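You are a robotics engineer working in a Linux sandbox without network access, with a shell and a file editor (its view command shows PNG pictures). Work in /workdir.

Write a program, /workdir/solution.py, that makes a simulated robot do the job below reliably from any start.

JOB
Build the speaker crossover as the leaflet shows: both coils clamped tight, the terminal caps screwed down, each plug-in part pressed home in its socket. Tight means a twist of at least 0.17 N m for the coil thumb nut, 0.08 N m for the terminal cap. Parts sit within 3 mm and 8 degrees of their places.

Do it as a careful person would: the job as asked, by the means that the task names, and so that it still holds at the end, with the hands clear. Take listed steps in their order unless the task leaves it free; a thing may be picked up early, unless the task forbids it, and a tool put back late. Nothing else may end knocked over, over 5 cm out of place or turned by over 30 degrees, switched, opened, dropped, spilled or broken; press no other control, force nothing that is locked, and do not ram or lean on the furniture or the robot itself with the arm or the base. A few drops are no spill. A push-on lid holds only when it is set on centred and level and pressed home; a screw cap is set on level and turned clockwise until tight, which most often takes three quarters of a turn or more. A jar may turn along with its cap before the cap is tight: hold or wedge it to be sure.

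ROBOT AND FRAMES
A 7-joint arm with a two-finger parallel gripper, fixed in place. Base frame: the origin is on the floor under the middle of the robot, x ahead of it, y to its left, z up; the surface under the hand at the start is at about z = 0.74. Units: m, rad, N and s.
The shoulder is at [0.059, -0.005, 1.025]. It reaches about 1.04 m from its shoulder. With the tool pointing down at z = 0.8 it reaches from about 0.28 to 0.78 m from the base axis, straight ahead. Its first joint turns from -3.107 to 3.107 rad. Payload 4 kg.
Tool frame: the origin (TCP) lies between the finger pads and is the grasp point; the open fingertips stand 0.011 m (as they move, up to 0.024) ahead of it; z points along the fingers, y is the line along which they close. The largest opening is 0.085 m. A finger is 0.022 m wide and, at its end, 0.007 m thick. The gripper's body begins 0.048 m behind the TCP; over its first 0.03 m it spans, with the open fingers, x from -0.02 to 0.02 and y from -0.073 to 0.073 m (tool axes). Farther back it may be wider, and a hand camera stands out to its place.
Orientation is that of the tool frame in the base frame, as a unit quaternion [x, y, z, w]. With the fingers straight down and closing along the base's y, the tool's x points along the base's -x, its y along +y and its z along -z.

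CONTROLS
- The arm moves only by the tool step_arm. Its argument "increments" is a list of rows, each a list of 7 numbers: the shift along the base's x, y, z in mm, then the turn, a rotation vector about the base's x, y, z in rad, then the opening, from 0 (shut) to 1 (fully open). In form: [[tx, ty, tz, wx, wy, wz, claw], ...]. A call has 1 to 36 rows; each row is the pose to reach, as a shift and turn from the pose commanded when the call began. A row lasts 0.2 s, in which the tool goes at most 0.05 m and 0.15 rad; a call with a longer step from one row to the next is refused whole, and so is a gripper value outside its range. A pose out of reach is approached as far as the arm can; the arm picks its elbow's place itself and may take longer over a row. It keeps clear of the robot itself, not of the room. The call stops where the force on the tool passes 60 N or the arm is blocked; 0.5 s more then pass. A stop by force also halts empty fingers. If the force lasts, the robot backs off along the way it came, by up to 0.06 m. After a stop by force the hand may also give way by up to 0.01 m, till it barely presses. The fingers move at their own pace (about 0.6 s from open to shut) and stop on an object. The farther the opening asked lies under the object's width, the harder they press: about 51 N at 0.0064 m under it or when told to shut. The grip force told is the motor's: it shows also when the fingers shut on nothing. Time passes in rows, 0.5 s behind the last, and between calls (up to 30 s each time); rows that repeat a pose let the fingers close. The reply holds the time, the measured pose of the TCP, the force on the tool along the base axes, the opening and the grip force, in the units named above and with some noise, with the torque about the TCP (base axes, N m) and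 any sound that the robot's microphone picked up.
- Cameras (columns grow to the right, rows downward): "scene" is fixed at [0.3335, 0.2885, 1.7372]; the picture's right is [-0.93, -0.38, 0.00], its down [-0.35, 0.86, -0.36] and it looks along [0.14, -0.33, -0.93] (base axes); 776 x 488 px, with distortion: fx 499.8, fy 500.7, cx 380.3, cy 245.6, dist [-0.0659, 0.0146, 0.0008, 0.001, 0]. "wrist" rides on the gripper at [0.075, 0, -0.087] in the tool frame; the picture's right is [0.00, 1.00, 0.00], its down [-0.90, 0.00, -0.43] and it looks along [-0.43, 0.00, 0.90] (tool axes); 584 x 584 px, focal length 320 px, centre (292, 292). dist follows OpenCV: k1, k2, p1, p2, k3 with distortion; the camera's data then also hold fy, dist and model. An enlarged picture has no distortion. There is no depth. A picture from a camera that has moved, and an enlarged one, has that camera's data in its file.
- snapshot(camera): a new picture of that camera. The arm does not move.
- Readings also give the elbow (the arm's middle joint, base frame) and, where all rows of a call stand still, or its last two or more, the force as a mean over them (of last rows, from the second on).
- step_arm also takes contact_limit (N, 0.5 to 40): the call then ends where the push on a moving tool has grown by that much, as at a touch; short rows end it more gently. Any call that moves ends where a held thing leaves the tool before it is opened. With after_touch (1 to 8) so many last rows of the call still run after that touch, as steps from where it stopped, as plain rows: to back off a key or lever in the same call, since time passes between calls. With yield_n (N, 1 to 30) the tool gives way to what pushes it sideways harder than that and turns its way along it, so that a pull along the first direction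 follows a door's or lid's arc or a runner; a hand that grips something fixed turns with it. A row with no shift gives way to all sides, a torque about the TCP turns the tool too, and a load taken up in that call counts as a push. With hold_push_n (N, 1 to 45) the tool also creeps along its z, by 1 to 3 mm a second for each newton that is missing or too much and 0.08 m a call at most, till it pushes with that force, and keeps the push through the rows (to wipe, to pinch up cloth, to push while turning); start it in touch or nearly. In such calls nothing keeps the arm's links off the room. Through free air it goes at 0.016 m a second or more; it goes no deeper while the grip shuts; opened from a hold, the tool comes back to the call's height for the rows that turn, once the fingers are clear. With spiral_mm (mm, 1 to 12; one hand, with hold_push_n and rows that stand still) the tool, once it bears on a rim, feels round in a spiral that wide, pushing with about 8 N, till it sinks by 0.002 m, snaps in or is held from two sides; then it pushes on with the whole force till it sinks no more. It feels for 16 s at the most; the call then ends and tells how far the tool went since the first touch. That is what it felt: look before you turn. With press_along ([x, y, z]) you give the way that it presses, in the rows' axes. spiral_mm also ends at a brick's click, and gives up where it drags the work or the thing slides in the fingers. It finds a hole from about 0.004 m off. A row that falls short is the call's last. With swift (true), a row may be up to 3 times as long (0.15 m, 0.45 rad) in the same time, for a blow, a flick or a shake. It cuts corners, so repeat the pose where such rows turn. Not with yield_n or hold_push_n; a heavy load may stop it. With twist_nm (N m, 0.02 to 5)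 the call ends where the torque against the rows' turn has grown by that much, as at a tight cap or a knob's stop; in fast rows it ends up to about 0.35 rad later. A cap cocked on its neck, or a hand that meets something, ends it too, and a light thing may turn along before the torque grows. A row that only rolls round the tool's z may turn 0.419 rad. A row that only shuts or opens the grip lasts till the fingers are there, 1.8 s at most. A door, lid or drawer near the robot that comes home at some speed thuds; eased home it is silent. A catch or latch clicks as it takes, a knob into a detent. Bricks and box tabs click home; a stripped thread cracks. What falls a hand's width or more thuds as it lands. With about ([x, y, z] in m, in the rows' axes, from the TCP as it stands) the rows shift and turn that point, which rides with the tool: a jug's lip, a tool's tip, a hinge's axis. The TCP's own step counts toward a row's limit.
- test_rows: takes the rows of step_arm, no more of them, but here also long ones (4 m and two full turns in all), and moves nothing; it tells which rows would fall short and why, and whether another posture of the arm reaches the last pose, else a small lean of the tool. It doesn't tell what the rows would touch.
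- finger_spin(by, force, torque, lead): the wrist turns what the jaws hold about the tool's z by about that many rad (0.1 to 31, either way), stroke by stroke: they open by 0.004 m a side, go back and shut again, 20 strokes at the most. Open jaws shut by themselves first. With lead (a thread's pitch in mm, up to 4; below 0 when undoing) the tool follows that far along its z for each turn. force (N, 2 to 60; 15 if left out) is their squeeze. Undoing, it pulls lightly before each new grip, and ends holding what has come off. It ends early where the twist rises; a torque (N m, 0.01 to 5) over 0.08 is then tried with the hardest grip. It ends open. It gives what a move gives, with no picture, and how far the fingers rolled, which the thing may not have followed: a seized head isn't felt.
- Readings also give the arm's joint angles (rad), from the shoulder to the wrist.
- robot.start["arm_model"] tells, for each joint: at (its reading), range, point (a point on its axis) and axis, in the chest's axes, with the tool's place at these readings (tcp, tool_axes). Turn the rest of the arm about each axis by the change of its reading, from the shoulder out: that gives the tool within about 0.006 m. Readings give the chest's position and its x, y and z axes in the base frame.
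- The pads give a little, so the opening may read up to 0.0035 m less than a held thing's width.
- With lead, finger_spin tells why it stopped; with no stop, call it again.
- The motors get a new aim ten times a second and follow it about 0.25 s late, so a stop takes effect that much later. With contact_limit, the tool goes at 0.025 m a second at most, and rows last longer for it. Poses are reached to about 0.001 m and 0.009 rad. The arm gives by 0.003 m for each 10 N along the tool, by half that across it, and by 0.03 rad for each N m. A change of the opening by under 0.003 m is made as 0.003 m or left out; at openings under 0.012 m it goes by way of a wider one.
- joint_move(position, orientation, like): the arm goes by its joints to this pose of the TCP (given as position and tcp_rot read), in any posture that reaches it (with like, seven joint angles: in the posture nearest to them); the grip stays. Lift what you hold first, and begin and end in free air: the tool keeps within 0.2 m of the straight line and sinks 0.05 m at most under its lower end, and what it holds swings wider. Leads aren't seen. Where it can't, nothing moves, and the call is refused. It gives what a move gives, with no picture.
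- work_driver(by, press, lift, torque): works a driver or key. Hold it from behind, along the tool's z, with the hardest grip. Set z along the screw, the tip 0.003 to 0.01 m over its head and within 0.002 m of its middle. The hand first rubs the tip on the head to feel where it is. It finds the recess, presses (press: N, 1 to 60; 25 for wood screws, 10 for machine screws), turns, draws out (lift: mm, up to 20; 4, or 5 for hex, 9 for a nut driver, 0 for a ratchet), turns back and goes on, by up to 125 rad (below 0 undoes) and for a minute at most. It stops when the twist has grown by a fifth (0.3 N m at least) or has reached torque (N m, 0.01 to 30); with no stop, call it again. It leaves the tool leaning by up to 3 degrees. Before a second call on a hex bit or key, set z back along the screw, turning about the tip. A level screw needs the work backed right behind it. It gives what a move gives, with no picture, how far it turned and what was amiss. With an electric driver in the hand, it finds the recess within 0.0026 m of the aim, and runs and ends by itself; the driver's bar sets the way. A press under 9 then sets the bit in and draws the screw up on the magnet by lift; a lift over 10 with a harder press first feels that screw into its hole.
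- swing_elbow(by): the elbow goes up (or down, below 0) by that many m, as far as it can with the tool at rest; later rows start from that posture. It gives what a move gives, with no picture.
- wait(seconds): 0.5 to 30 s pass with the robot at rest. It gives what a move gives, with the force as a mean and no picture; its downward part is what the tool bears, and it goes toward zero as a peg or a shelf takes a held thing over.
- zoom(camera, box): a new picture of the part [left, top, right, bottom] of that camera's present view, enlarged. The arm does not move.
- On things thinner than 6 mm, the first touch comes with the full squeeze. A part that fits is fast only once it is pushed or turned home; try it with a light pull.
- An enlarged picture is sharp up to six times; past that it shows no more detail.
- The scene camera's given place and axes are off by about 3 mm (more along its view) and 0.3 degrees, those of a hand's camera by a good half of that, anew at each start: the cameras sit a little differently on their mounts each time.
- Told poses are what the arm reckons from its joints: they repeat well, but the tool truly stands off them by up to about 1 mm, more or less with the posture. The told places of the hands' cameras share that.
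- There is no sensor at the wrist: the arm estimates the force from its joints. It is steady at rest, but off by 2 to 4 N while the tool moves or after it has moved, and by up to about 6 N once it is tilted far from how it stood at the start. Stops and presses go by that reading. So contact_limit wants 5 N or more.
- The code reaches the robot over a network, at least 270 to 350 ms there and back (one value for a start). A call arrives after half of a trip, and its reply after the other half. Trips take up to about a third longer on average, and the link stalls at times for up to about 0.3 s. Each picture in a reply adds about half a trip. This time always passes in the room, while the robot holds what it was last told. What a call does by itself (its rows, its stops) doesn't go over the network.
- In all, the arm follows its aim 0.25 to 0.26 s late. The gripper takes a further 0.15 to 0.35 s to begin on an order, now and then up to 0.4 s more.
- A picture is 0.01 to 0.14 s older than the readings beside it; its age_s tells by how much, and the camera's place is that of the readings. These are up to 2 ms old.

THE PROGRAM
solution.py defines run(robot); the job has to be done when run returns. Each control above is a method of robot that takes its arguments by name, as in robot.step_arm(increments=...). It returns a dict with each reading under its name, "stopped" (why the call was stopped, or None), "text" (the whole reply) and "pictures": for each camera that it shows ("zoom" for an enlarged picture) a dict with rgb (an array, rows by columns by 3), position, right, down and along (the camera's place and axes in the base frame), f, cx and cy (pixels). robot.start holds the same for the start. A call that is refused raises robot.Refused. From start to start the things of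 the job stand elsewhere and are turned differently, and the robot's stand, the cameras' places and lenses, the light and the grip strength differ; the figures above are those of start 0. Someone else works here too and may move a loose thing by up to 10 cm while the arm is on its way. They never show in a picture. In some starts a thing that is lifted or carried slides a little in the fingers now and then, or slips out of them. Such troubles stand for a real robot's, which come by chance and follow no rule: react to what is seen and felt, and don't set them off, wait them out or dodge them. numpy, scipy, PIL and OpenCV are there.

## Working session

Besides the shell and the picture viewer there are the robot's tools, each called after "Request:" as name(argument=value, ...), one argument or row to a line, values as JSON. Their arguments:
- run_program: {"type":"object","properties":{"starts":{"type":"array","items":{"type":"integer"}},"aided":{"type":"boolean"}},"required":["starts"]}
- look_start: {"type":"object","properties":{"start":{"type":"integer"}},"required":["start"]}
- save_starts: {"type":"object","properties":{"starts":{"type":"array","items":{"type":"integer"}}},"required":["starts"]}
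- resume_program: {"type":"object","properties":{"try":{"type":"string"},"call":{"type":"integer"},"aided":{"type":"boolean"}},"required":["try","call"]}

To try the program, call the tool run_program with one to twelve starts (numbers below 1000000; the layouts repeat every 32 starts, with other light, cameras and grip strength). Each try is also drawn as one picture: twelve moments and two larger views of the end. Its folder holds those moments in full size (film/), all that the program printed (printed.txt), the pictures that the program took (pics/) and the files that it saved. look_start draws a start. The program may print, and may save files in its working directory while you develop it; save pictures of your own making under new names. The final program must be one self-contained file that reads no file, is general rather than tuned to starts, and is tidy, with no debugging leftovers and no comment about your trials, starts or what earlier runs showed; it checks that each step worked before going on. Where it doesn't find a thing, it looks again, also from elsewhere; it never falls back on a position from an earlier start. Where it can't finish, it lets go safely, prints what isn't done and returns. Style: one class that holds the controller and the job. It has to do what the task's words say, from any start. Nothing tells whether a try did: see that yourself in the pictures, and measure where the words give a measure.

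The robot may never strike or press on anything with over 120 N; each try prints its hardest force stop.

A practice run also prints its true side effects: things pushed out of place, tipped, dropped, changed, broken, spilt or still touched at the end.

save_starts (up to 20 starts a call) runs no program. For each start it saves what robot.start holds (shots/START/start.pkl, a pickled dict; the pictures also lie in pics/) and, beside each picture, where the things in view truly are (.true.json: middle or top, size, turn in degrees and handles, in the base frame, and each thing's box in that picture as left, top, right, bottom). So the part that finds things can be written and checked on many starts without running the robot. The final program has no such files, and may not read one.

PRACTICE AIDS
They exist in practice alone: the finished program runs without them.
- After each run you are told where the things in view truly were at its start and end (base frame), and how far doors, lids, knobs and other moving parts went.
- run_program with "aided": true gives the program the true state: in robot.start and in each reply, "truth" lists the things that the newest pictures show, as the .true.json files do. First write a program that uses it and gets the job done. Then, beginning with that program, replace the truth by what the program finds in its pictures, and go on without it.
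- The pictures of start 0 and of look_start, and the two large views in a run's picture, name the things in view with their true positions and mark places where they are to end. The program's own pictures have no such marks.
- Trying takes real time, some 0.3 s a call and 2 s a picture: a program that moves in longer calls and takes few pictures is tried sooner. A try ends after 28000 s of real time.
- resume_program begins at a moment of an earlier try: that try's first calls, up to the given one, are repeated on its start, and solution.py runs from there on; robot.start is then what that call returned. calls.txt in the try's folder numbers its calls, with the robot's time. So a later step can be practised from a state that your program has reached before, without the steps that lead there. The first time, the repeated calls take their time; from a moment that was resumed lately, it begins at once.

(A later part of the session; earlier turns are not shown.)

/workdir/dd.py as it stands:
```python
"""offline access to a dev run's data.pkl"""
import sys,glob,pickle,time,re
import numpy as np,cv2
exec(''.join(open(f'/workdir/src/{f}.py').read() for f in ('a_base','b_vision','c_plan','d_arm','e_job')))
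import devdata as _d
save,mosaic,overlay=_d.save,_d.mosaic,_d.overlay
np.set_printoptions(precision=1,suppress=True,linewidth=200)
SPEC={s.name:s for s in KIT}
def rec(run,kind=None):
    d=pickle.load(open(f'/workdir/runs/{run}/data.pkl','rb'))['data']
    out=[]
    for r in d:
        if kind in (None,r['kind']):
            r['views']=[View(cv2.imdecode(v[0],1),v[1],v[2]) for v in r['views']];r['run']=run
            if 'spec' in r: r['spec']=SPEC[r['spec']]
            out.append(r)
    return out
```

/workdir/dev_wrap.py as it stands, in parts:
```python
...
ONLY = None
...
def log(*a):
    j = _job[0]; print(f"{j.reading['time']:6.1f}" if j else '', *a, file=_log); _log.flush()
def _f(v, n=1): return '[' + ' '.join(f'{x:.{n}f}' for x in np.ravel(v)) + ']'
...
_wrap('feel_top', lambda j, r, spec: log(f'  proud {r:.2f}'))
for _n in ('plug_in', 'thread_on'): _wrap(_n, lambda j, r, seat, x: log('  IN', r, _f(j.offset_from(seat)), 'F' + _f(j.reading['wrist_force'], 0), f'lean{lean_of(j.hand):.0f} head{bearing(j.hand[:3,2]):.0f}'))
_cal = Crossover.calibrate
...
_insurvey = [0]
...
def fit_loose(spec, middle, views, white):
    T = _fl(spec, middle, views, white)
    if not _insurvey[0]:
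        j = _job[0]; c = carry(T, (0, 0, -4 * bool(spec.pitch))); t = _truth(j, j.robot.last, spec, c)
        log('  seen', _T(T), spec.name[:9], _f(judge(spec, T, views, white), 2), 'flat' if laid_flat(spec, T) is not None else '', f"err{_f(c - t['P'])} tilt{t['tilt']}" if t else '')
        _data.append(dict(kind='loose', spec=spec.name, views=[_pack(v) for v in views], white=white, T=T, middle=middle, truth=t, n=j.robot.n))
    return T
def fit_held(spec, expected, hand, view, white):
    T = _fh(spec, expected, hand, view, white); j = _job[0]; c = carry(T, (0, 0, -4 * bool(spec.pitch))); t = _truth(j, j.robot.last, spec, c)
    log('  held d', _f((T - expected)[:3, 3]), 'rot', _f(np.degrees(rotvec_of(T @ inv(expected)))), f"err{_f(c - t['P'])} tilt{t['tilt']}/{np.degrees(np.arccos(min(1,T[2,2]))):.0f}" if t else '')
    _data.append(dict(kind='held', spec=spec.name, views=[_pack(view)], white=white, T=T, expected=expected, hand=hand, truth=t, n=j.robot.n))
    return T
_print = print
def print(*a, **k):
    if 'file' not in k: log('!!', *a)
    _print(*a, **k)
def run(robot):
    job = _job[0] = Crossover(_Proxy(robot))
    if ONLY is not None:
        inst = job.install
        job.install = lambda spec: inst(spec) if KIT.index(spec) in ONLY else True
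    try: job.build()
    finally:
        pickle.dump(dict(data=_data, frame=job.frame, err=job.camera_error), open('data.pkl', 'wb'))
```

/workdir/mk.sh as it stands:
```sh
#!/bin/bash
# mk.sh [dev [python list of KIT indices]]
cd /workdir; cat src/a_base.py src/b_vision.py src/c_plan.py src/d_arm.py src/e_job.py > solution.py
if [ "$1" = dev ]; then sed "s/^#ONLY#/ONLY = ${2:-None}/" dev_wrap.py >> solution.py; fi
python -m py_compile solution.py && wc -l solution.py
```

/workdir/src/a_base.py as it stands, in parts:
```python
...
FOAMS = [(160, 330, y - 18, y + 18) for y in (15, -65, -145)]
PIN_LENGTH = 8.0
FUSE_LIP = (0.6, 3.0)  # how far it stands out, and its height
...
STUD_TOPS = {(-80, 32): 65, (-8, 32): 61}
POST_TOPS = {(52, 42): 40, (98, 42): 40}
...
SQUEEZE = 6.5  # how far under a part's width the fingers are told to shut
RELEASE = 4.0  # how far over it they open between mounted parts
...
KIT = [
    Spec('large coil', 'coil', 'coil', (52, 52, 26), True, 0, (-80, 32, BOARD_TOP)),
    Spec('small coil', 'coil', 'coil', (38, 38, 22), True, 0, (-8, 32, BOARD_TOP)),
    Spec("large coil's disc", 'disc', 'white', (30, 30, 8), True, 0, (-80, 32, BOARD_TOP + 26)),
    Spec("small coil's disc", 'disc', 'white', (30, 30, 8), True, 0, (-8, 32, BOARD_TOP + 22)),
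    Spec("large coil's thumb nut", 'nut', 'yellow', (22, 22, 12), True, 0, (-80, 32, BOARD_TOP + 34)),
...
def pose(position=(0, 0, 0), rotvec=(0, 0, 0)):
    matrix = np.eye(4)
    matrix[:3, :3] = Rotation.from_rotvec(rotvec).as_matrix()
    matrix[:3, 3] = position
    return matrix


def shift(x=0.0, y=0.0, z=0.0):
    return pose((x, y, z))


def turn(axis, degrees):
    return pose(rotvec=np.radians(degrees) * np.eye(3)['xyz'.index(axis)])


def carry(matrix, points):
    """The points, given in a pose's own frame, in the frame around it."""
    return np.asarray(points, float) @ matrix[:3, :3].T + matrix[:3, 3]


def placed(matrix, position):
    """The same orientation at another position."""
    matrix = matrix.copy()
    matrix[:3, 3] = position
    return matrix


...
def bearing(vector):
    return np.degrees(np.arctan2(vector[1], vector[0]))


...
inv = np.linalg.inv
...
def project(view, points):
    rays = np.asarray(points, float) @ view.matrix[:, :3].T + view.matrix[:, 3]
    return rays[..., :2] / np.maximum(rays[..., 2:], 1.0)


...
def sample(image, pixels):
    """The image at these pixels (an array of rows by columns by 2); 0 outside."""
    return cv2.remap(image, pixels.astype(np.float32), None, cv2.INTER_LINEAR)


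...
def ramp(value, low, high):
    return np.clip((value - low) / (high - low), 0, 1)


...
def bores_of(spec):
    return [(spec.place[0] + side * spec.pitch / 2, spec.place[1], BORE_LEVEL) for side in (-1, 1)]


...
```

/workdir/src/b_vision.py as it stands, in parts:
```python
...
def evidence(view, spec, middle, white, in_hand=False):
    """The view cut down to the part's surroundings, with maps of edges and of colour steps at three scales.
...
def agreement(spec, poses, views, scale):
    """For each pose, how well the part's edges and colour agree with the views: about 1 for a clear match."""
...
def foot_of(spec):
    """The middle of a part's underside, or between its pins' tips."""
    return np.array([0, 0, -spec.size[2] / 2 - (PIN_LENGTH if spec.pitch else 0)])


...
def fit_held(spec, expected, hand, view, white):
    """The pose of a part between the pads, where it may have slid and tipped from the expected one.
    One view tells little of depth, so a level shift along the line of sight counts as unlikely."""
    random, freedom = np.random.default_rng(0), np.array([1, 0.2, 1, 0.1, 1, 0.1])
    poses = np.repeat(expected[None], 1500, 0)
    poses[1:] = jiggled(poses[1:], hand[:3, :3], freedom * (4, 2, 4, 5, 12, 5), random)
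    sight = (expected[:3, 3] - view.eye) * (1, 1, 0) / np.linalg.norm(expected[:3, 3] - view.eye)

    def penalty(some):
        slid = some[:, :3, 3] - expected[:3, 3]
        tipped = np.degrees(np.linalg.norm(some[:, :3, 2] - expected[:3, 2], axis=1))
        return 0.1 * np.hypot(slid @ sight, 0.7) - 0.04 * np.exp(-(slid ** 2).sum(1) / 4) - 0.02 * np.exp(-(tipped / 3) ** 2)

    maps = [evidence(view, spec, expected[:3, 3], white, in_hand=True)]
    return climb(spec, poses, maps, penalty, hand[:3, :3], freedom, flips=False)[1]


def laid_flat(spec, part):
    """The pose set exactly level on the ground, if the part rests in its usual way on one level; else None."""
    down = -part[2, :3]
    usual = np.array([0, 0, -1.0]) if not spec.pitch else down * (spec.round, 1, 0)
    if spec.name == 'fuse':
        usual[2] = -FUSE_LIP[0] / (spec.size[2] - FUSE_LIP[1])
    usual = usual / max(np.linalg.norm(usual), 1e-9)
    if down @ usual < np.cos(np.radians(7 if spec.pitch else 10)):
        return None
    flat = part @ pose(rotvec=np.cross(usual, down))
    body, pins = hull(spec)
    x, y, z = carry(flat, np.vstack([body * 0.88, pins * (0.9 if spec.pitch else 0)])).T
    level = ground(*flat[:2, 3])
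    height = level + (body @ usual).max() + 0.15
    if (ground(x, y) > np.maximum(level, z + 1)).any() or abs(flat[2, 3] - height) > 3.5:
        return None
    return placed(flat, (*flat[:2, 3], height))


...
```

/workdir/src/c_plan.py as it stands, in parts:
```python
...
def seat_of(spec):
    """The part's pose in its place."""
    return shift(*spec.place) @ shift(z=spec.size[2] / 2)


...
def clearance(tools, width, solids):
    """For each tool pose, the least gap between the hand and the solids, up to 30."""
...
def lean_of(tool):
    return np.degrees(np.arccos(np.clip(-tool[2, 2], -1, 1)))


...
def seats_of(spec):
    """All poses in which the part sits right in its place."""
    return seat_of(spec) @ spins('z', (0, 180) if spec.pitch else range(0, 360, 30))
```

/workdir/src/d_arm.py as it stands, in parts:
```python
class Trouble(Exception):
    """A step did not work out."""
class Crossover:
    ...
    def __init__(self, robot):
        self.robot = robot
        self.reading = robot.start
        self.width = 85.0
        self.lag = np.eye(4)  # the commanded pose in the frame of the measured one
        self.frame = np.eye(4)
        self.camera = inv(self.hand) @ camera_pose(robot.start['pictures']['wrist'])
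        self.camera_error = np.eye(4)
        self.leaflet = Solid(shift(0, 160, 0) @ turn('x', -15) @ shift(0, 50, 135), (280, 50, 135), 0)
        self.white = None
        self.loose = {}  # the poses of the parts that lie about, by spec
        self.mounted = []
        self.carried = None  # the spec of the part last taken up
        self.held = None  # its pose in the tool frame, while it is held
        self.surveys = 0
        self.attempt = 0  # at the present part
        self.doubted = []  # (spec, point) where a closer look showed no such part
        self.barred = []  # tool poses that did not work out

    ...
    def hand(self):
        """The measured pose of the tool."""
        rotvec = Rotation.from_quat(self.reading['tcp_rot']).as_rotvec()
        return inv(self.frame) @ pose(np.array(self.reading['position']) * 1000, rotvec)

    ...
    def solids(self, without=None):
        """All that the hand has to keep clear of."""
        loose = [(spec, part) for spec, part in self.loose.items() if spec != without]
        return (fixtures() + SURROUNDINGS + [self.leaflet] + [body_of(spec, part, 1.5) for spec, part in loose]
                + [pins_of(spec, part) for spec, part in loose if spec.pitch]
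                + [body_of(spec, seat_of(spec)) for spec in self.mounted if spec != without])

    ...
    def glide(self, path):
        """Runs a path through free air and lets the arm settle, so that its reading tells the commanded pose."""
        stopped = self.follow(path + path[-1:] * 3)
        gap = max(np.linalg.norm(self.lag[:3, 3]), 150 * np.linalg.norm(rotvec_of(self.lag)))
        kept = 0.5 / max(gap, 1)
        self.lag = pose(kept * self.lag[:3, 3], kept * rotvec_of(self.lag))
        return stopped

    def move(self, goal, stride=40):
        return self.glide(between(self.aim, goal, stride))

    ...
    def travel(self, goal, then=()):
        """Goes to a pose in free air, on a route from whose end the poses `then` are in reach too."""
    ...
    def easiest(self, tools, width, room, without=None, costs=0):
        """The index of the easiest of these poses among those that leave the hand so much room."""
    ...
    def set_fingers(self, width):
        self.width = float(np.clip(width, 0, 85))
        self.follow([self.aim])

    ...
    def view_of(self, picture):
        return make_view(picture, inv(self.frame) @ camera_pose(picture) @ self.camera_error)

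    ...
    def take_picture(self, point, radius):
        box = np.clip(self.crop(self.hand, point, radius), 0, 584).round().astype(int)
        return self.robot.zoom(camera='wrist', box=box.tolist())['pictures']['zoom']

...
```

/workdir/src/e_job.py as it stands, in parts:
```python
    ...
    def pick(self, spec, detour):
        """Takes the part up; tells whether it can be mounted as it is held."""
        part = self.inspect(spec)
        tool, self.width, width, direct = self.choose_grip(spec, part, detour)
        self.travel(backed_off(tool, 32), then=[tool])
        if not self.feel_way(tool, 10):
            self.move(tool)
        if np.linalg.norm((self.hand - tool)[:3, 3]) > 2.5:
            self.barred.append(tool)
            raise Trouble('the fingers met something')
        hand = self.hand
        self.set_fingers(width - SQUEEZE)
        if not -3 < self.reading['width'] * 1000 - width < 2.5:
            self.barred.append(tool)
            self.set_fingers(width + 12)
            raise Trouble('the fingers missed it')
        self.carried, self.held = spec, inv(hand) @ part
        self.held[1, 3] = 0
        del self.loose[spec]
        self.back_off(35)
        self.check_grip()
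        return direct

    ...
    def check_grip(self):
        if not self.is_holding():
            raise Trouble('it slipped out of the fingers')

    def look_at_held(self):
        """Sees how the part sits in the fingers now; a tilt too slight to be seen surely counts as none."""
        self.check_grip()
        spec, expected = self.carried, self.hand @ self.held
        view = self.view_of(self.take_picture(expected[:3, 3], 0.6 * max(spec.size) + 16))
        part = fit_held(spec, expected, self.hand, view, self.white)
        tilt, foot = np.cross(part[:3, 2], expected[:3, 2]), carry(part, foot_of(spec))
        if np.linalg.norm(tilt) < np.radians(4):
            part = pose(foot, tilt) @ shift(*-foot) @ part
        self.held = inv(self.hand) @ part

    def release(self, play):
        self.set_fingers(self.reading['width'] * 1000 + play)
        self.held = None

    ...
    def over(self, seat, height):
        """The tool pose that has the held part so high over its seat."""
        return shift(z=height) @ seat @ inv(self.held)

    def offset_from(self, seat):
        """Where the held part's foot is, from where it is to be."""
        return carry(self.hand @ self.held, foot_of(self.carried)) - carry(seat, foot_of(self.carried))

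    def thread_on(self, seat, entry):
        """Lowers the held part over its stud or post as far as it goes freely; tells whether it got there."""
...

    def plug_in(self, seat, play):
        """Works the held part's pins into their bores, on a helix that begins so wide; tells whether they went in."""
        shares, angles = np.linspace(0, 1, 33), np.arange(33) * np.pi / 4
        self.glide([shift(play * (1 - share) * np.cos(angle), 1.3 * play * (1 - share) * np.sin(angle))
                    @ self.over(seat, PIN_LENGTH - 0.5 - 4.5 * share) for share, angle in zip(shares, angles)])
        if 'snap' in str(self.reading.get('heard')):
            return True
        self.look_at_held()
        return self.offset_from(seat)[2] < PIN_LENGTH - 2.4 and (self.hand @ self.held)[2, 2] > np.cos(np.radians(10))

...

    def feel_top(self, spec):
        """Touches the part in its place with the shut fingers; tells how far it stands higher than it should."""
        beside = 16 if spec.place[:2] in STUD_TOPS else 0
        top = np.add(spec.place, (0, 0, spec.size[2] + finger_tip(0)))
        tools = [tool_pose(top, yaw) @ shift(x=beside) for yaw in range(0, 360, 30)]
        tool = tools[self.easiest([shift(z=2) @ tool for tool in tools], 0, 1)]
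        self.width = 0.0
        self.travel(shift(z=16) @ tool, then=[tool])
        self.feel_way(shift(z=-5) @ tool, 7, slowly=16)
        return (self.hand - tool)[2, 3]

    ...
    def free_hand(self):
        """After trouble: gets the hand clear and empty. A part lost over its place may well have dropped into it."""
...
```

```bash
cd /workdir && cat /tmp/v1.py; cat devdata.py | head -60; sed -n 60,85p runs/023_start0/calls.txt | cut -c1-150
```

```text
import sys;sys.path.insert(0,'/workdir')
from dd import *
R=sum((rec(r,'held') for r in sys.argv[1:]),[])
save([overlay(r['views'][0],r['spec'],r['T'],size=390,txt=f"{r['run']} #{r['n']}") for r in R][:12],4)
import sys,glob,pickle,time,re
import numpy as np,cv2
def lib(*files):
    g={}
    exec(compile(''.join(open(f'/workdir/src/{f}.py').read() for f in files),'lib','exec'),g)
    return g
globals().update({k:v for k,v in lib(*[f for f in ('a_base','b_vision','c_plan') if glob.glob(f'/workdir/src/{f}.py')]).items() if not k.startswith('__')})
np.set_printoptions(precision=1,suppress=True,linewidth=200)
FILES={int(re.search(r'start(\d+)',f).group(1)):f for f in sorted(glob.glob('/workdir/runs/01[56]*/data.pkl'))}
def load(s):
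    d=pickle.load(open(FILES[s],'rb'))
    def V(p):
        p=dict(p);p['rgb']=cv2.imdecode(p['rgb'],1);return make_view(p,inv(d['frame'])@camera_pose(p)@d['err'])
    d['survey']=[V(p) for p in d['survey']]
    d['close']=[(dict(t,P=carry(inv(d['frame']),np.array(t['centre'])*1000)),[V(p) for p in ps]) for t,ps in d['close']]
    return d
def save(ims,cols,f='/workdir/pics/a.png'):
    ims=list(ims);ims+=[0*ims[0]]*(-len(ims)%cols)
    cv2.imwrite(f,np.clip(np.vstack([np.hstack(ims[i:i+cols]) for i in range(0,len(ims),cols)]),0,255).astype('u1')[...,::-1])
def mosaic(views,xs,ys,z):
    x,y=np.meshgrid(xs,ys);best=np.full(x.shape,1e9);out=np.zeros((*x.shape,3),'f4')
    for v in views:
        im=top_view(v,xs,ys,z);d=np.hypot(x-v.eye[0],y-v.eye[1])+1e9*(cv2.erode(im.sum(2),np.ones((3,3)))==0)
        m=d<best;out[m]=im[m];best[m]=d[m]
    return out
def white_of(d):
    return np.median(tones(mosaic(d['survey'],np.arange(-340,-130,4.),np.arange(-215,100,4.),9)).reshape(-1,3),0)
def spec_of(t,v,W):
    n=t['name'];P=t['P'].copy();P[2]=t['foot_top_z'][1]*1000-742
    g=np.linspace(-3,3,5);c=np.median(tones(sample(v.rgb,project(v,P+np.dstack([*np.meshgrid(g,g),np.zeros((5,5))])))).reshape(-1,3),0)-W
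    k={'large copper coil':0,'small copper coil':1,'coil clamp disc':2,'coil thumb nut':4,'terminal cap':6 if c[0]>.3 else 7,'cement resistor':8 if c[2]>.1 else 9,'speaker relay':10,'speaker fuse':11,'film capacitor':12,'midrange capacitor':13,'bass capacitor':14}[n]
    return KIT[k]
def overlay(v,spec,T,size=174,txt=''):
    m=outline(spec);eye=carry(inv(T),v.eye);r=m.points-eye;a=np.cross(m.tangents,r);a/=np.linalg.norm(a,axis=1,keepdims=True)
    side=np.clip(m.sides+(a*m.normals).sum(1),-1,1);q=project(v,carry(T,m.points+a*(side*m.radii)[:,None]))
    c=project(v,T[:3,3]);sc=np.linalg.norm(v.matrix[0,:3]-v.matrix[2,:3]*(v.matrix[0,:3]@v.matrix[2,:3]))/np.linalg.norm(eye);z=size/((max(spec.size)*1.2+18)*sc)
    M=np.array([[z,0,size/2-z*c[0]],[0,z,size/2-z*c[1]]]);im=cv2.warpAffine(v.rgb,M,(size,size)).copy()
    for p,s,n,rr,pin in zip(q@M[:,:2].T+M[:,2],side,m.normals,r,m.pins):
        if abs(s)>=1 or n@rr<0: cv2.circle(im,tuple((p*8).astype(int)),6 if size<300 else 10,(0,255,255) if pin else (255,0,255) if abs(s)>=1 else (255,255,0),-1,cv2.LINE_AA,3)
    cv2.putText(im,txt,(2,11),0,.38,(255,255,255),1,cv2.LINE_AA);return im
def errors(t,spec,T):
    c=carry(T,(0,0,-4 if spec.pitch else 0));tilt=np.degrees(np.arccos(T[2,2]))
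    if spec.kind in('disc','nut') and tilt>90: tilt=180-tilt
    return c-t['P'],tilt-t['tilt']
60 107.2 s step_arm
61 108.9 s step_arm
62 110.3 s step_arm
63 112.4 s step_arm
64 112.8 s test_rows
65 118.1 s step_arm
66 118.5 s zoom
67 120.7 s step_arm
68 123.2 s step_arm
69 131.3 s step_arm
70 131.6 s zoom
71 134.2 s step_arm
72 134.6 s zoom
73 136.6 s step_arm
74 139.0 s step_arm
75 147.1 s step_arm
76 147.5 s zoom
77 150.1 s step_arm
78 150.4 s zoom
79 152.4 s step_arm
80 154.7 s step_arm
81 162.7 s step_arm
82 163.1 s zoom
83 165.3 s step_arm
84 167.6 s step_arm
85 168.0 s test_rows
```

```bash
cd /workdir && cat > /tmp/v3.py <<'EOF'
import sys;sys.path.insert(0,'/workdir')
from dd import *
R=rec('023_start0','held');Q=rec('023_start9','held')
ims=[]
for r in (R[0],R[1],R[5],Q[0],Q[1],Q[3]):
    v=r['views'][0];c=project(v,(48,-16,33));e=np.linalg.norm(project(v,(49,-16,33))-c)
    z=520/(e*34);M=np.array([[z,0,260-z*c[0]],[0,z,200-z*c[1]]]);im=cv2.warpAffine(v.rgb,M,(520,400),flags=cv2.INTER_CUBIC)
    im=np.clip(255*(im/255.)**0.6,0,255).astype('u1')
    for b in bores_of(r['spec']):
        p=M@(*project(v,b),1);cv2.drawMarker(im,tuple(p.astype(int)),(255,0,255),0,8)
    ims.append(im)
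save(ims,3)
EOF
OMP_NUM_THREADS=1 python /tmp/v3.py
```

```text
(no output)
```

View /workdir/pics/a.png

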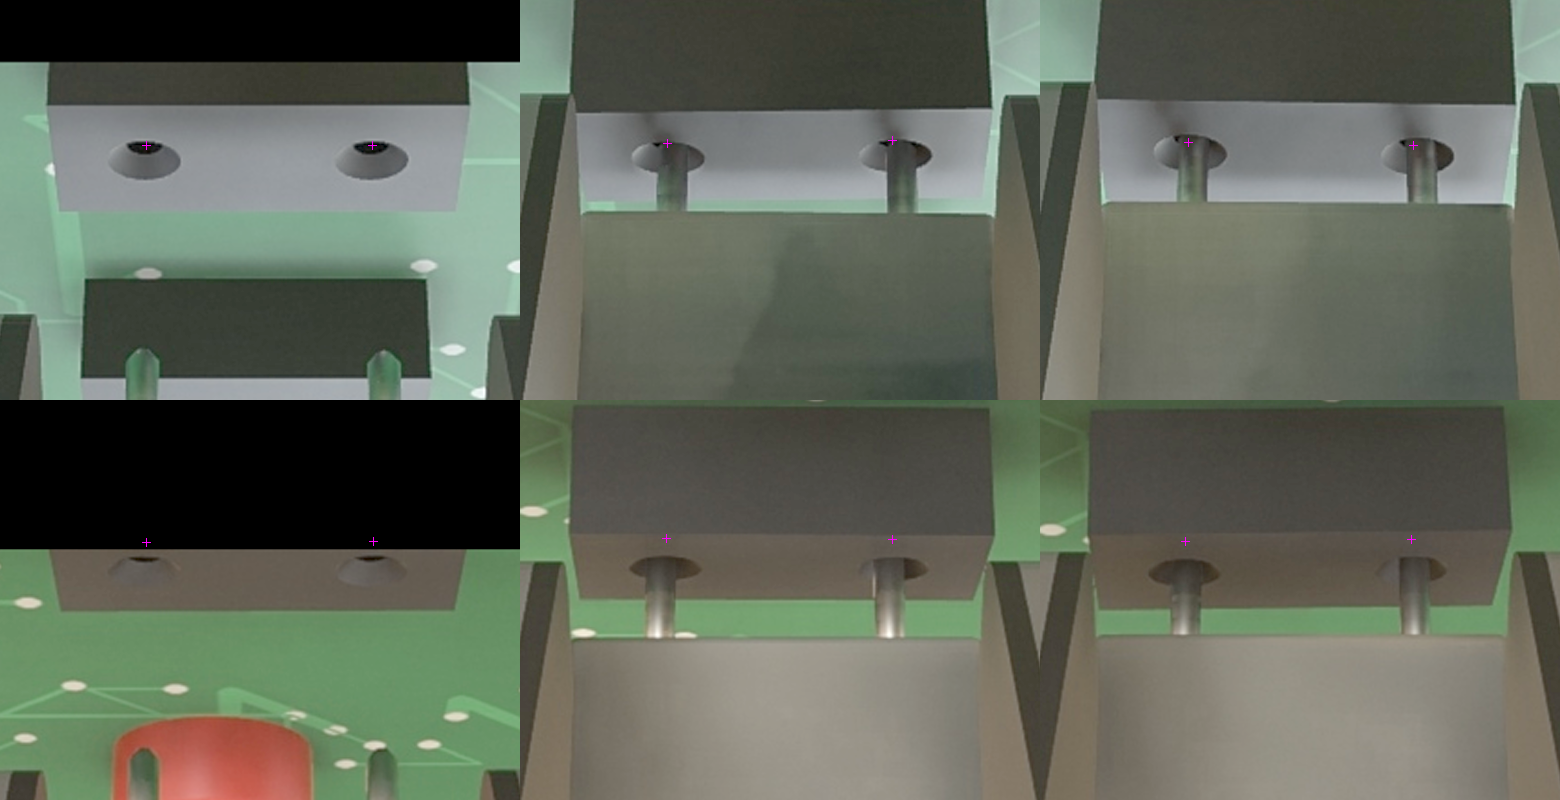

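```bash
cd /workdir && cat > /tmp/s1.py <<'EOF'
import sys;sys.path.insert(0,'/workdir')
from dd import *
def find_socket(spec, view, white):
    angles = np.arange(32) * np.pi / 16
    ring = 2.4 * np.stack([np.cos(angles), np.sin(angles), 0 * angles], 1)
    rims = np.array([ring + spec.place + (side * spec.pitch / 2, 0, 0) for side in (-1, 1)])
    maps = evidence(view, spec, np.array(spec.place), white, in_hand=True)
    sight = spec.place - view.eye
    across = np.cross(sight, (0, 0, 1))
    axes = np.array([axis / np.linalg.norm(axis) for axis in (across, np.cross(across, sight))])
    grid=np.mgrid[-3:3.01:0.1, -3:3.01:0.1].reshape(2, -1).T
    shifts = grid @ axes
    dx, dy = (project(maps, np.roll(rims, 1, 1)) - project(maps, np.roll(rims, -1, 1))).reshape(-1, 2).T
    seen = sample(maps.rgb[2], project(maps, shifts[:, None] + rims.reshape(-1, 3)))
    length=np.hypot(dx, dy)
    scores = ((seen[..., 0] * (dy * dy - dx * dx) - seen[..., 1] * 2 * dx * dy) / length**2).mean(1)
    i=scores.argmax()
    second=scores[np.linalg.norm(grid-grid[i],axis=1)>0.8].max()
    return scores[i],second,grid[i],shifts[i]
if __name__=='__main__':
  for run in sys.argv[1:]:
    out=[]
    for r in rec(run,'held'):
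        spec=r['spec']
        if not spec.pitch or np.linalg.norm(r['expected'][:3,3]-seat_of(spec)[:3,3])>26: continue
        s,s2,g,_=find_socket(spec,r['views'][0],r['white'])
        out.append(f"{spec.name[:2]}{(r['expected']-seat_of(spec))[2,3]:.0f}{'+' if r['hand'][1,2]>0 else '-'}:{g[0]:.1f},{g[1]:.1f}({s*100:.0f}/{s2*100:.0f})")
    print(run,' '.join(out[:26]))
EOF
OMP_NUM_THREADS=1 python /tmp/s1.py 023_start0 023_start9 023_start5 023_start15
```

```text
023_start0 wh22-:0.1,0.0(58/30) wh7-:-0.1,-0.1(36/30) wh18-:-0.1,-0.1(56/30) wh6-:0.1,-0.2(36/29) wh19-:0.2,-0.1(55/27) wh6-:-0.1,-0.4(34/28) wh22-:-0.1,-0.1(57/27) wh6-:0.0,-0.3(39/29) wh19-:-0.1,0.0(56/28) wh7-:0.0,-0.2(43/32) wh18-:-0.2,-0.1(57/27) wh6-:0.2,-0.5(37/31) wh22-:-0.2,-0.1(58/29) wh7-:0.1,-0.2(37/33) wh18-:0.0,-0.3(57/29) wh7-:0.0,-0.2(36/30) wh18-:0.0,0.0(56/28) wh6-:0.1,-0.2(35/31) wh22-:-0.2,-0.4(59/29) wh6-:0.0,-0.2(33/30) wh19-:-0.2,-0.3(57/28) wh7-:-0.1,-0.4(41/32) wh18-:0.0,-0.2(56/28) wh6-:0.0,-0.2(33/28) wh22-:0.0,-0.3(57/28) wh7-:0.0,-0.4(35/31)
023_start9 wh21+:0.2,0.9(24/19) wh7+:0.1,0.8(32/25) wh16+:0.2,1.1(29/25) wh7+:0.2,0.9(30/23) wh18+:0.3,0.9(28/24) wh7+:0.1,1.1(22/21) wh22+:-2.7,1.9(18/18) wh7+:0.4,0.0(33/28) wh18+:0.5,0.3(27/25) wh7+:0.7,0.0(31/23) wh18+:0.8,0.2(28/25) wh4+:1.6,-1.6(23/23) wh22+:1.5,2.0(19/18) wh8+:0.8,0.0(38/35) wh16+:0.7,0.3(40/32) wh7+:0.5,0.3(34/31) wh17+:0.7,0.1(36/30) wh7+:0.6,0.5(36/33) wh21+:-2.6,2.2(16/16) wh7+:0.6,0.4(33/25) wh16+:0.7,0.4(31/25) wh7+:0.6,0.6(16/16) wh17+:0.3,0.7(26/17) wh6+:3.0,1.9(24/23) wh22+:3.0,2.6(18/18) wh8+:0.1,0.8(31/27)
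023_start5 wh22+:0.4,0.3(29/18) wh6+:0.3,0.2(31/15) wh18+:0.5,0.4(30/16) wh5+:0.4,0.2(33/22) wh19+:0.4,0.4(29/15) wh6+:0.1,0.2(29/15) wh22+:-0.3,0.0(30/16) wh6+:-0.1,0.0(34/19) wh19+:-0.1,-0.2(29/16) wh5+:-0.2,-0.1(34/16) wh19+:-0.3,0.0(28/16) wh6+:-0.1,-0.1(33/17) wh22+:0.2,0.3(26/16) wh7+:0.6,0.1(33/16) wh18+:0.2,0.2(25/14) wh6+:0.2,0.2(24/18) wh18+:0.3,0.2(29/16) wh6+:1.1,1.4(22/21) wh22+:0.1,0.3(28/15) wh6+:0.3,0.6(37/20) wh19+:0.2,0.5(30/15) wh6+:0.2,0.4(30/21) wh19+:0.3,0.3(29/14) wh6+:0.5,0.3(30/21) wh22+:-0.5,0.0(29/16) wh6+:-0.3,-0.1(32/16)
023_start15 wh22-:0.0,0.1(58/29) wh6-:0.1,0.1(34/25) wh18-:0.2,0.0(52/27) wh8-:0.0,0.0(35/27) wh17-:0.1,0.1(53/27) wh7-:0.2,0.0(50/26) wh22-:0.1,0.0(61/28) wh7-:0.0,0.0(38/28) wh18-:0.2,0.2(54/27) wh7-:0.1,0.2(35/25) wh17-:0.3,-0.1(52/27) wh7-:0.1,0.1(36/24) wh22-:0.1,0.1(59/28) wh7-:0.3,0.1(39/27) wh18-:0.0,0.1(56/27) wh8-:0.3,0.1(35/26) wh17-:0.1,0.2(52/27) wh7-:0.1,0.3(34/25) wh23-:0.1,0.2(59/29) wh7-:0.0,0.0(38/27) wh18-:0.1,0.0(54/27) wh6-:0.0,0.1(39/29) wh19-:0.3,0.1(57/28) wh6-:0.1,0.2(37/28) wh22-:0.2,0.0(59/28) wh7-:0.1,0.2(35/26)
```

```bash
cd /workdir && cat > /tmp/s2.py <<'EOF'
import sys;sys.path.insert(0,'/workdir');sys.path.insert(0,'/tmp')
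from dd import *
from s1 import find_socket
def pin_depth(spec, part, view, white):
    s,s2,g,off=find_socket(spec,view,white)
    socket = placed(part, spec.place + off)
    steps = np.mgrid[-0.8:0.81:0.2, 0:1, -1:8.6:0.1].reshape(3, -1).T
    poses = np.array([socket @ shift(x, 0, -depth) @ shift(*-foot_of(spec)) for x, _, depth in steps])
    sc = agreement(spec, poses, [evidence(view, spec, part[:3, 3], white, in_hand=True)], 2)
    i=sc.argmax()
    return steps[i],sc[i],sc[np.abs(steps[:,2]-steps[i,2])>1].max()
if __name__=='__main__':
  for run in sys.argv[1:]:
    out=[]
    for r in rec(run,'held'):
        spec=r['spec']
        if not spec.pitch or np.linalg.norm(r['expected'][:3,3]-seat_of(spec)[:3,3])>12: continue
        E=r['expected'];up=placed(turn('z',bearing(E[:3,0])),E[:3,3])
        st,s,s2=pin_depth(spec,up,r['views'][0],r['white'])
        out.append(f"{st[0]:.1f},{st[2]:.1f}({s*100:.0f}/{s2*100:.0f})t{r['truth']['tilt']}")
    print(run,' '.join(out[:26]))
EOF
OMP_NUM_THREADS=1 python /tmp/s2.py 023_start0 023_start9 023_start5 023_start15
```

```text
023_start0 0.2,1.7(20/20)t3 0.0,1.6(25/9)t2 0.2,1.6(25/8)t1 0.2,1.5(23/9)t1 -0.8,1.2(17/8)t1 0.0,-1.0(19/18)t2 -0.8,1.4(23/8)t0 0.2,0.9(26/9)t1 0.2,1.5(25/8)t0 -0.8,1.4(25/9)t0 -0.8,0.9(25/10)t1 -0.2,1.6(21/9)t1 0.2,1.5(24/9)t1 -0.4,0.0(23/14)t5 -0.4,-0.2(17/9)t7 0.6,1.4(24/9)t0 -0.8,1.4(27/10)t0 -0.6,1.5(25/9)t0 -0.2,1.3(27/8)t2 0.0,0.6(28/12)t1 0.4,0.7(23/11)t1 -0.2,1.2(20/7)t7 0.0,1.3(15/10)t9 0.2,-0.4(17/7)t15 -0.4,1.5(23/7)t0 0.0,1.5(22/9)t1
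023_start9 0.0,1.5(13/7)t2 -0.6,1.5(14/9)t3 0.0,0.1(17/15)t9 0.8,0.5(14/7)t1 0.8,1.1(14/8)t2 0.8,-1.0(7/6)t16 0.4,-0.2(17/7)t4 0.8,0.9(13/5)t2 0.8,0.8(18/6)t1 0.4,1.1(12/8)t3 0.8,2.5(19/11)t18 0.6,1.8(7/3)t10 -0.2,1.2(14/8)t0 -0.4,-0.2(23/15)t7 0.4,0.6(16/14)t8 -0.4,-0.3(13/7)t6 0.2,-0.3(16/6)t6 0.8,-0.6(24/8)t2 0.2,1.5(13/8)t1 0.2,2.9(12/8)t19 0.2,-0.1(21/13)t6 0.8,0.5(17/7)t0 0.8,1.3(10/6)t3 -0.4,0.2(22/11)t2 -0.8,-1.0(10/7)t7 0.8,-1.0(13/3)t7
023_start5 0.4,1.4(16/8)t1 0.0,-0.6(17/16)t8 0.8,1.9(24/14)t1 0.6,1.6(20/11)t1 0.6,-1.0(16/15)t2 0.4,-1.0(15/13)t2 0.6,1.5(19/10)t0 0.6,1.3(18/12)t13 0.8,2.7(24/16)t9 0.6,-1.0(18/17)t4 0.8,1.5(27/10)t1 0.0,1.4(27/13)t3 0.8,1.6(15/12)t1 0.0,2.1(15/15)t5 0.0,2.0(23/12)t4 0.6,1.4(18/7)t0 0.8,-1.0(16/16)t4 0.6,1.3(25/14)t10 0.2,1.2(20/10)t1 -0.2,1.9(17/16)t3 0.2,0.5(21/19)t8 0.6,2.5(14/14)t4 -0.4,3.6(17/5)t2 0.8,1.5(26/8)t1 0.0,1.5(14/11)t1 0.8,-1.0(16/14)t3
023_start15 0.2,1.5(23/7)t0 -0.4,0.2(19/9)t5 -0.8,-0.7(16/8)t6 0.2,1.5(22/8)t0 0.4,1.1(23/9)t0 0.8,0.9(17/6)t5 0.0,1.6(24/7)t0 -0.6,0.1(20/10)t5 0.8,1.3(20/9)t9 0.2,1.4(20/8)t1 -0.2,1.7(22/7)t2 0.0,1.7(21/8)t2 0.0,1.6(25/7)t0 0.6,-0.2(22/9)t2 0.0,1.1(24/10)t1 0.4,1.0(24/9)t1 0.2,1.4(23/9)t1 -0.2,0.9(22/12)t2 -0.4,1.5(25/7)t0 0.2,1.1(23/10)t1 -0.2,1.6(22/8)t1 0.8,1.2(25/9)t1 0.8,0.8(15/7)t2 0.6,1.2(18/8)t6 0.0,1.4(22/7)t1 0.2,0.2(24/9)t0
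```

```bash
cd /workdir && python - <<'EOF'
def rep(a,b,count=1):
    global s
    assert a in s, a
    s=s.replace(a,b,count)
def between(a,b,new):
    global s
    i=s.index(a); j=s.index(b,i)
    s=s[:i]+new+s[j:]
s=open('src/b_vision.py').read()
rep("np.array([1, 0.2, 1, 0.1, 1, 0.1])","np.array([1, 0.2, 1, 0, 1, 0])")
rep("0.02 * np.exp(-(tipped / 3) ** 2)","0.03 * np.exp(-tipped / 2)")
rep("def laid_flat(spec, part):",'''def find_socket(spec, view, white):
    """How far the socket's funnels are seen from their reckoned places, across the line of sight; 0 if unclear."""
    angles = np.arange(32) * np.pi / 16
    ring = FUNNEL_RADIUS * np.stack([np.cos(angles), np.sin(angles), 0 * angles], 1)
    rims = np.array([ring + spec.place + (side * spec.pitch / 2, 0, 0) for side in (-1, 1)])
    across = np.cross(spec.place - view.eye, (0, 0, 1))
    axes = np.array([axis / np.linalg.norm(axis) for axis in (across, np.cross(across, spec.place - view.eye))])
    shifts = np.mgrid[-1.5:1.5:31j, -1.5:1.5:31j].reshape(2, -1).T @ axes
    maps = evidence(view, spec, np.array(spec.place), white, in_hand=True)
    dx, dy = (project(maps, np.roll(rims, 1, 1)) - project(maps, np.roll(rims, -1, 1))).reshape(-1, 2).T
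    seen = sample(maps.rgb[2], project(maps, shifts[:, None] + rims.reshape(-1, 3)))
    scores = ((seen[..., 0] * (dy * dy - dx * dx) - seen[..., 1] * 2 * dx * dy) / (dx * dx + dy * dy)).mean(1)
    return shifts[scores.argmax()] * (scores.max() > 0.2)


def laid_flat(spec, part):''')
open('src/b_vision.py','w').write(s)
s=open('src/a_base.py').read()
rep("PIN_LENGTH = 8.0","PIN_LENGTH, FUNNEL_RADIUS = 8.0, 2.4")
open('src/a_base.py','w').write(s)
EOF
cat > /tmp/s3.py <<'EOF'
import sys;sys.path.insert(0,'/workdir')
from dd import *
for run in sys.argv[1:]:
    out=[];first=None
    for r in rec(run,'held')[:42]:
        spec=r['spec'];h=(r['expected']-seat_of(spec))[2,3]
        if 20.5<h<24: first=inv(r['hand'])@r['expected']
        if h<12 or first is None: continue
        E=r['hand']@first
        T=fit_held(spec,E,r['hand'],r['views'][0],r['white'])
        e=carry(T,(0,0,-4))-r['truth']['P'];d=(T-E)[:3,3]
        out.append(f"{'*' if 20.5<h<24 else ''}t{r['truth']['tilt']}/{np.degrees(np.arccos(min(1,T[2,2]))):.0f} e{e[1]:.1f} d{d[1]:.1f}")
    print(run,' | '.join(out))
EOF
export OMP_NUM_THREADS=1; python /tmp/s3.py 023_start0 023_start9 & python /tmp/s3.py 023_start5 023_start15; wait
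```

```text
023_start0 *t0/3 e-0.5 d0.1 | t3/3 e0.2 d0.0 | t2/3 e0.5 d0.1 | *t0/0 e0.7 d0.1 | t0/1 e0.4 d0.1 | t1/0 e0.5 d0.2 | *t0/0 e-0.1 d0.0 | t0/0 e1.0 d0.1 | t1/0 e0.7 d0.2 | t0/0 e0.2 d0.1 | *t0/0 e0.2 d0.2 | t0/2 e0.7 d0.0 | t1/0 e0.3 d0.2 | t1/0 e0.2 d0.0 | *t0/0 e0.9 d0.0 | t0/2 e0.4 d0.1 | t3/0 e0.0 d0.1 | t7/7 e0.3 d-0.1 | *t0/0 e-0.1 d0.2 | t0/0 e0.0 d0.3 | t0/2 e-0.1 d0.1 | t0/0 e0.8 d0.2 | *t1/0 e0.2 d0.2
023_start9 *t0/0 e0.7 d0.1 | t2/0 e0.5 d0.0 | t2/4 e-0.0 d0.0 | t9/9 e-0.2 d0.1 | *t0/0 e0.4 d0.0 | t1/0 e0.5 d0.1 | t2/0 e0.0 d0.1 | t16/43 e1.6 d-0.0 | *t5/0 e0.1 d0.1 | t1/8 e-0.8 d-0.1 | t3/1 e-0.6 d-0.0 | t1/8 e0.3 d-0.0 | *t0/0 e-0.5 d0.0 | t2/1 e0.0 d0.1 | t18/19 e0.0 d-0.0 | t10/11 e-0.3 d0.1 | *t0/0 e0.6 d0.1 | t0/0 e0.6 d0.1 | t7/7 e0.4 d0.1 | t8/11 e-1.3 d-0.1 | *t2/0 e-1.9 d0.1 | t6/7 e-2.5 d0.3 | t6/3 e-2.7 d0.2 | t2/7 e-2.1 d0.1
023_start5 *t0/1 e0.3 d-0.0 | t1/1 e0.5 d0.1 | t8/9 e-0.0 d0.1 | t2/5 e-0.5 d-0.0 | *t0/1 e0.3 d0.0 | t1/1 e-0.3 d0.0 | t2/1 e-0.7 d0.1 | *t0/0 e0.1 d0.1 | t0/1 e-0.1 d0.1 | t13/14 e-0.1 d0.1 | t9/10 e-0.7 d0.1 | *t0/1 e0.4 d-0.0 | t4/6 e-0.2 d0.1 | t0/2 e-0.4 d0.2 | t3/5 e0.3 d0.0 | *t0/1 e-0.2 d-0.1 | t1/1 e-0.2 d0.0 | t5/5 e-0.8 d-0.0 | t4/2 e-0.7 d0.1 | *t0/0 e0.0 d0.0 | t0/0 e0.3 d-0.0 | t4/1 e0.2 d0.2 | t10/10 e-0.9 d0.3 | *t0/0 e-0.0 d-0.0
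023_start15 *t0/0 e-0.4 d-0.0 | t0/0 e-0.3 d-0.0 | t1/0 e-0.1 d-0.0 | t6/6 e0.1 d-0.1 | *t0/0 e-0.3 d-0.0 | t0/0 e-0.6 d0.1 | t0/0 e-0.1 d0.1 | t5/5 e-0.1 d-0.1 | *t0/0 e0.1 d-0.0 | t0/0 e0.0 d0.0 | t5/5 e-0.5 d0.0 | t10/10 e1.0 d-0.1 | *t0/0 e0.1 d0.2 | t1/0 e0.3 d-0.0 | t1/0 e-0.1 d-0.0 | t2/0 e0.0 d-0.1 | *t0/2 e-0.4 d0.1 | t0/0 e0.4 d0.0 | t0/0 e-0.2 d-0.1 | t0/0 e0.2 d0.0 | *t1/0 e-0.3 d0.0 | t1/0 e-0.2 d-0.0 | t1/0 e-0.1 d-0.1 | t2/0 e-0.2 d-0.0
```

```bash
cd /workdir && cat > /tmp/ed.py <<'EOF'
class F:
    def __init__(s,n): s.n='/workdir/'+n; s.s=open(s.n).read()
    def rep(s,a,b,count=1):
        assert a in s.s, a
        s.s=s.s.replace(a,b,count); return s
    def between(s,a,b,new):
        i=s.s.index(a); j=s.s.index(b,i); s.s=s.s[:i]+new+s.s[j:]; return s
    def __enter__(s): return s
    def __exit__(s,t,*a):
        if t is None: open(s.n,'w').write(s.s)
EOF
python - <<'EOF'
import sys;sys.path.insert(0,'/tmp')
from ed import F
with F('src/e_job.py') as f:
    f.between("    def look_at_held(self):","    def release",'''    def look_at_held(self):
        """Sees how the part sits in the fingers now, and gives the view. A tilt too slight to be sure of counts as none."""
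        self.check_grip()
        spec, expected = self.carried, self.hand @ self.held
        view = self.view_of(self.take_picture(carry(expected, 0.4 * foot_of(spec)), 0.6 * max(spec.size) + 16))
        part = fit_held(spec, expected, self.hand, view, self.white)
        tilt = np.cross(part[:3, 2], expected[:3, 2])
        if np.linalg.norm(tilt) < np.radians(4):
            part = placed(pose(rotvec=tilt) @ part, part[:3, 3])
        self.held = inv(self.hand) @ part
        return view

''')
    f.rep("""        hand = self.hand
        self.set_fingers(width - SQUEEZE)""","""        hand = placed(tool, self.hand[:3, 3])
        self.set_fingers(width - SQUEEZE)""")
    f.between("    def plug_in(self","    def feel_top",'''    def plug_in(self, seat):
        """Pushes the held part's pins straight into their bores, rocking a round part about its axis to line them up.
        The arm's give makes a firm push of the way past the seat. Tells whether the part now stands in its socket."""
        heights = np.linspace(PIN_LENGTH + 1, -5, 33)
        rocking = 7 * self.carried.round * np.sin(np.arange(33) * np.pi / 5) * ramp(heights, -3, 3) * ramp(-heights, -7, -5)
        self.glide([self.over(seat @ turn('z', yaw), height) for height, yaw in zip(heights, rocking)])
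        snapped = 'snap' in str(self.reading.get('heard'))
        self.look_at_held()
        self.move(placed(self.aim, self.hand[:3, 3] - (0, 0, 0.5)), stride=2)
        return snapped or self.offset_from(seat)[2] < PIN_LENGTH - 2.2 and (self.hand @ self.held)[2, 2] > np.cos(np.radians(15))

    def mount(self, spec):
        """Sets the held part onto its stud or post, or its pins into their socket, and keeps hold of it."""
        entry = PIN_LENGTH if spec.pitch else (STUD_TOPS | POST_TOPS)[spec.place[:2]] - spec.place[2]
        width, seats = self.width + SQUEEZE + RELEASE, seats_of(spec)
        seat = seats[self.easiest(seats @ inv(self.held), width, 0.5)]
        self.travel(self.over(seat, entry + 12), then=[self.over(seat, 0)])
        for _ in range(3):
            view = self.look_at_held()
            tool, goal = self.over(seat, 0), seat
            if clearance([tool], width, self.solids())[0] < -0.5 or lean_of(tool) > (50 if spec.pitch else 4):
                raise Trouble('it has slid in the fingers')
            if spec.pitch:
                # The picture tells nothing along its line of sight, so after a miss the aim goes nearer or farther.
                sight = turn('z', bearing(spec.place - view.eye))[:3, 0]
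                goal = shift(*find_socket(spec, view, self.white) + sight * (0, 1.5, -1.5)[self.misses % 3]) @ seat
            self.move(self.over(goal, entry + 6), stride=8)
            self.move(self.over(goal, entry + 2), stride=1)
            went_on = self.plug_in(goal) if spec.pitch else self.thread_on(goal, entry)
            self.check_grip()
            self.misses = 0 if went_on else self.misses + 1
            if went_on:
                self.mounted.append(spec)
                return
            self.move(shift(z=entry + 12 - self.offset_from(seat)[2]) @ self.aim, stride=4)
        raise Trouble('it does not go on')

''')
with F('src/d_arm.py') as f:
    f.rep("""        self.attempt = 0  # at the present part
""","""        self.attempt = 0  # at the present part
        self.misses = 0  # at its place
""")
with F('dev_wrap.py') as f:
    f.rep("lambda j, r, seat, x:","lambda j, r, seat, *x:")
    f.rep("""_print = print
def print(*a, **k):
    if 'file' not in k: log('!!', *a)
    _print(*a, **k)
""","""_fs = find_socket
def find_socket(spec, view, white):
    r = _fs(spec, view, white); log('  socket', _f(r)); return r
_print = print
class _GiveUp(Exception): pass
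def print(*a, **k):
    if 'file' in k: return _print(*a, **k)
    log('!!', *a)
    if a[0] is not None and ': ' in str(a[0]) and not str(a[0]).startswith('Not done'):
        if _job[0].attempt >= MOST: raise _GiveUp
    else: _print(*a, **k)
MOST = 3 if ONLY else 7
""")
    f.rep("""    if ONLY is not None:
        inst = job.install
        job.install = lambda spec: inst(spec) if KIT.index(spec) in ONLY else True
""","""    inst = job.install
    def install(spec):
        try: return inst(spec) if ONLY is None or KIT.index(spec) in ONLY else True
        except _GiveUp:
            _print('gave up', spec.name); log('GAVE UP', spec.name)
            with suppress(Trouble): job.free_hand()
            job.held = None
            return spec.kind in ('plug', 'cap', 'nut')
    job.install = install
""")
    f.rep("log('  held d',","log('  held F' + _f(j.reading['wrist_force'], 0), 'd',")
    f.rep("    if not _insurvey[0]:\n","    if not _insurvey[0] and spec in _job[0].loose and np.linalg.norm(_job[0].loose[spec][:3, 3] - middle) < 1e-6:\n")
EOF
./mk.sh dev "[8,9,10,11,12,13,14]"
```

```text
1594 solution.py
```

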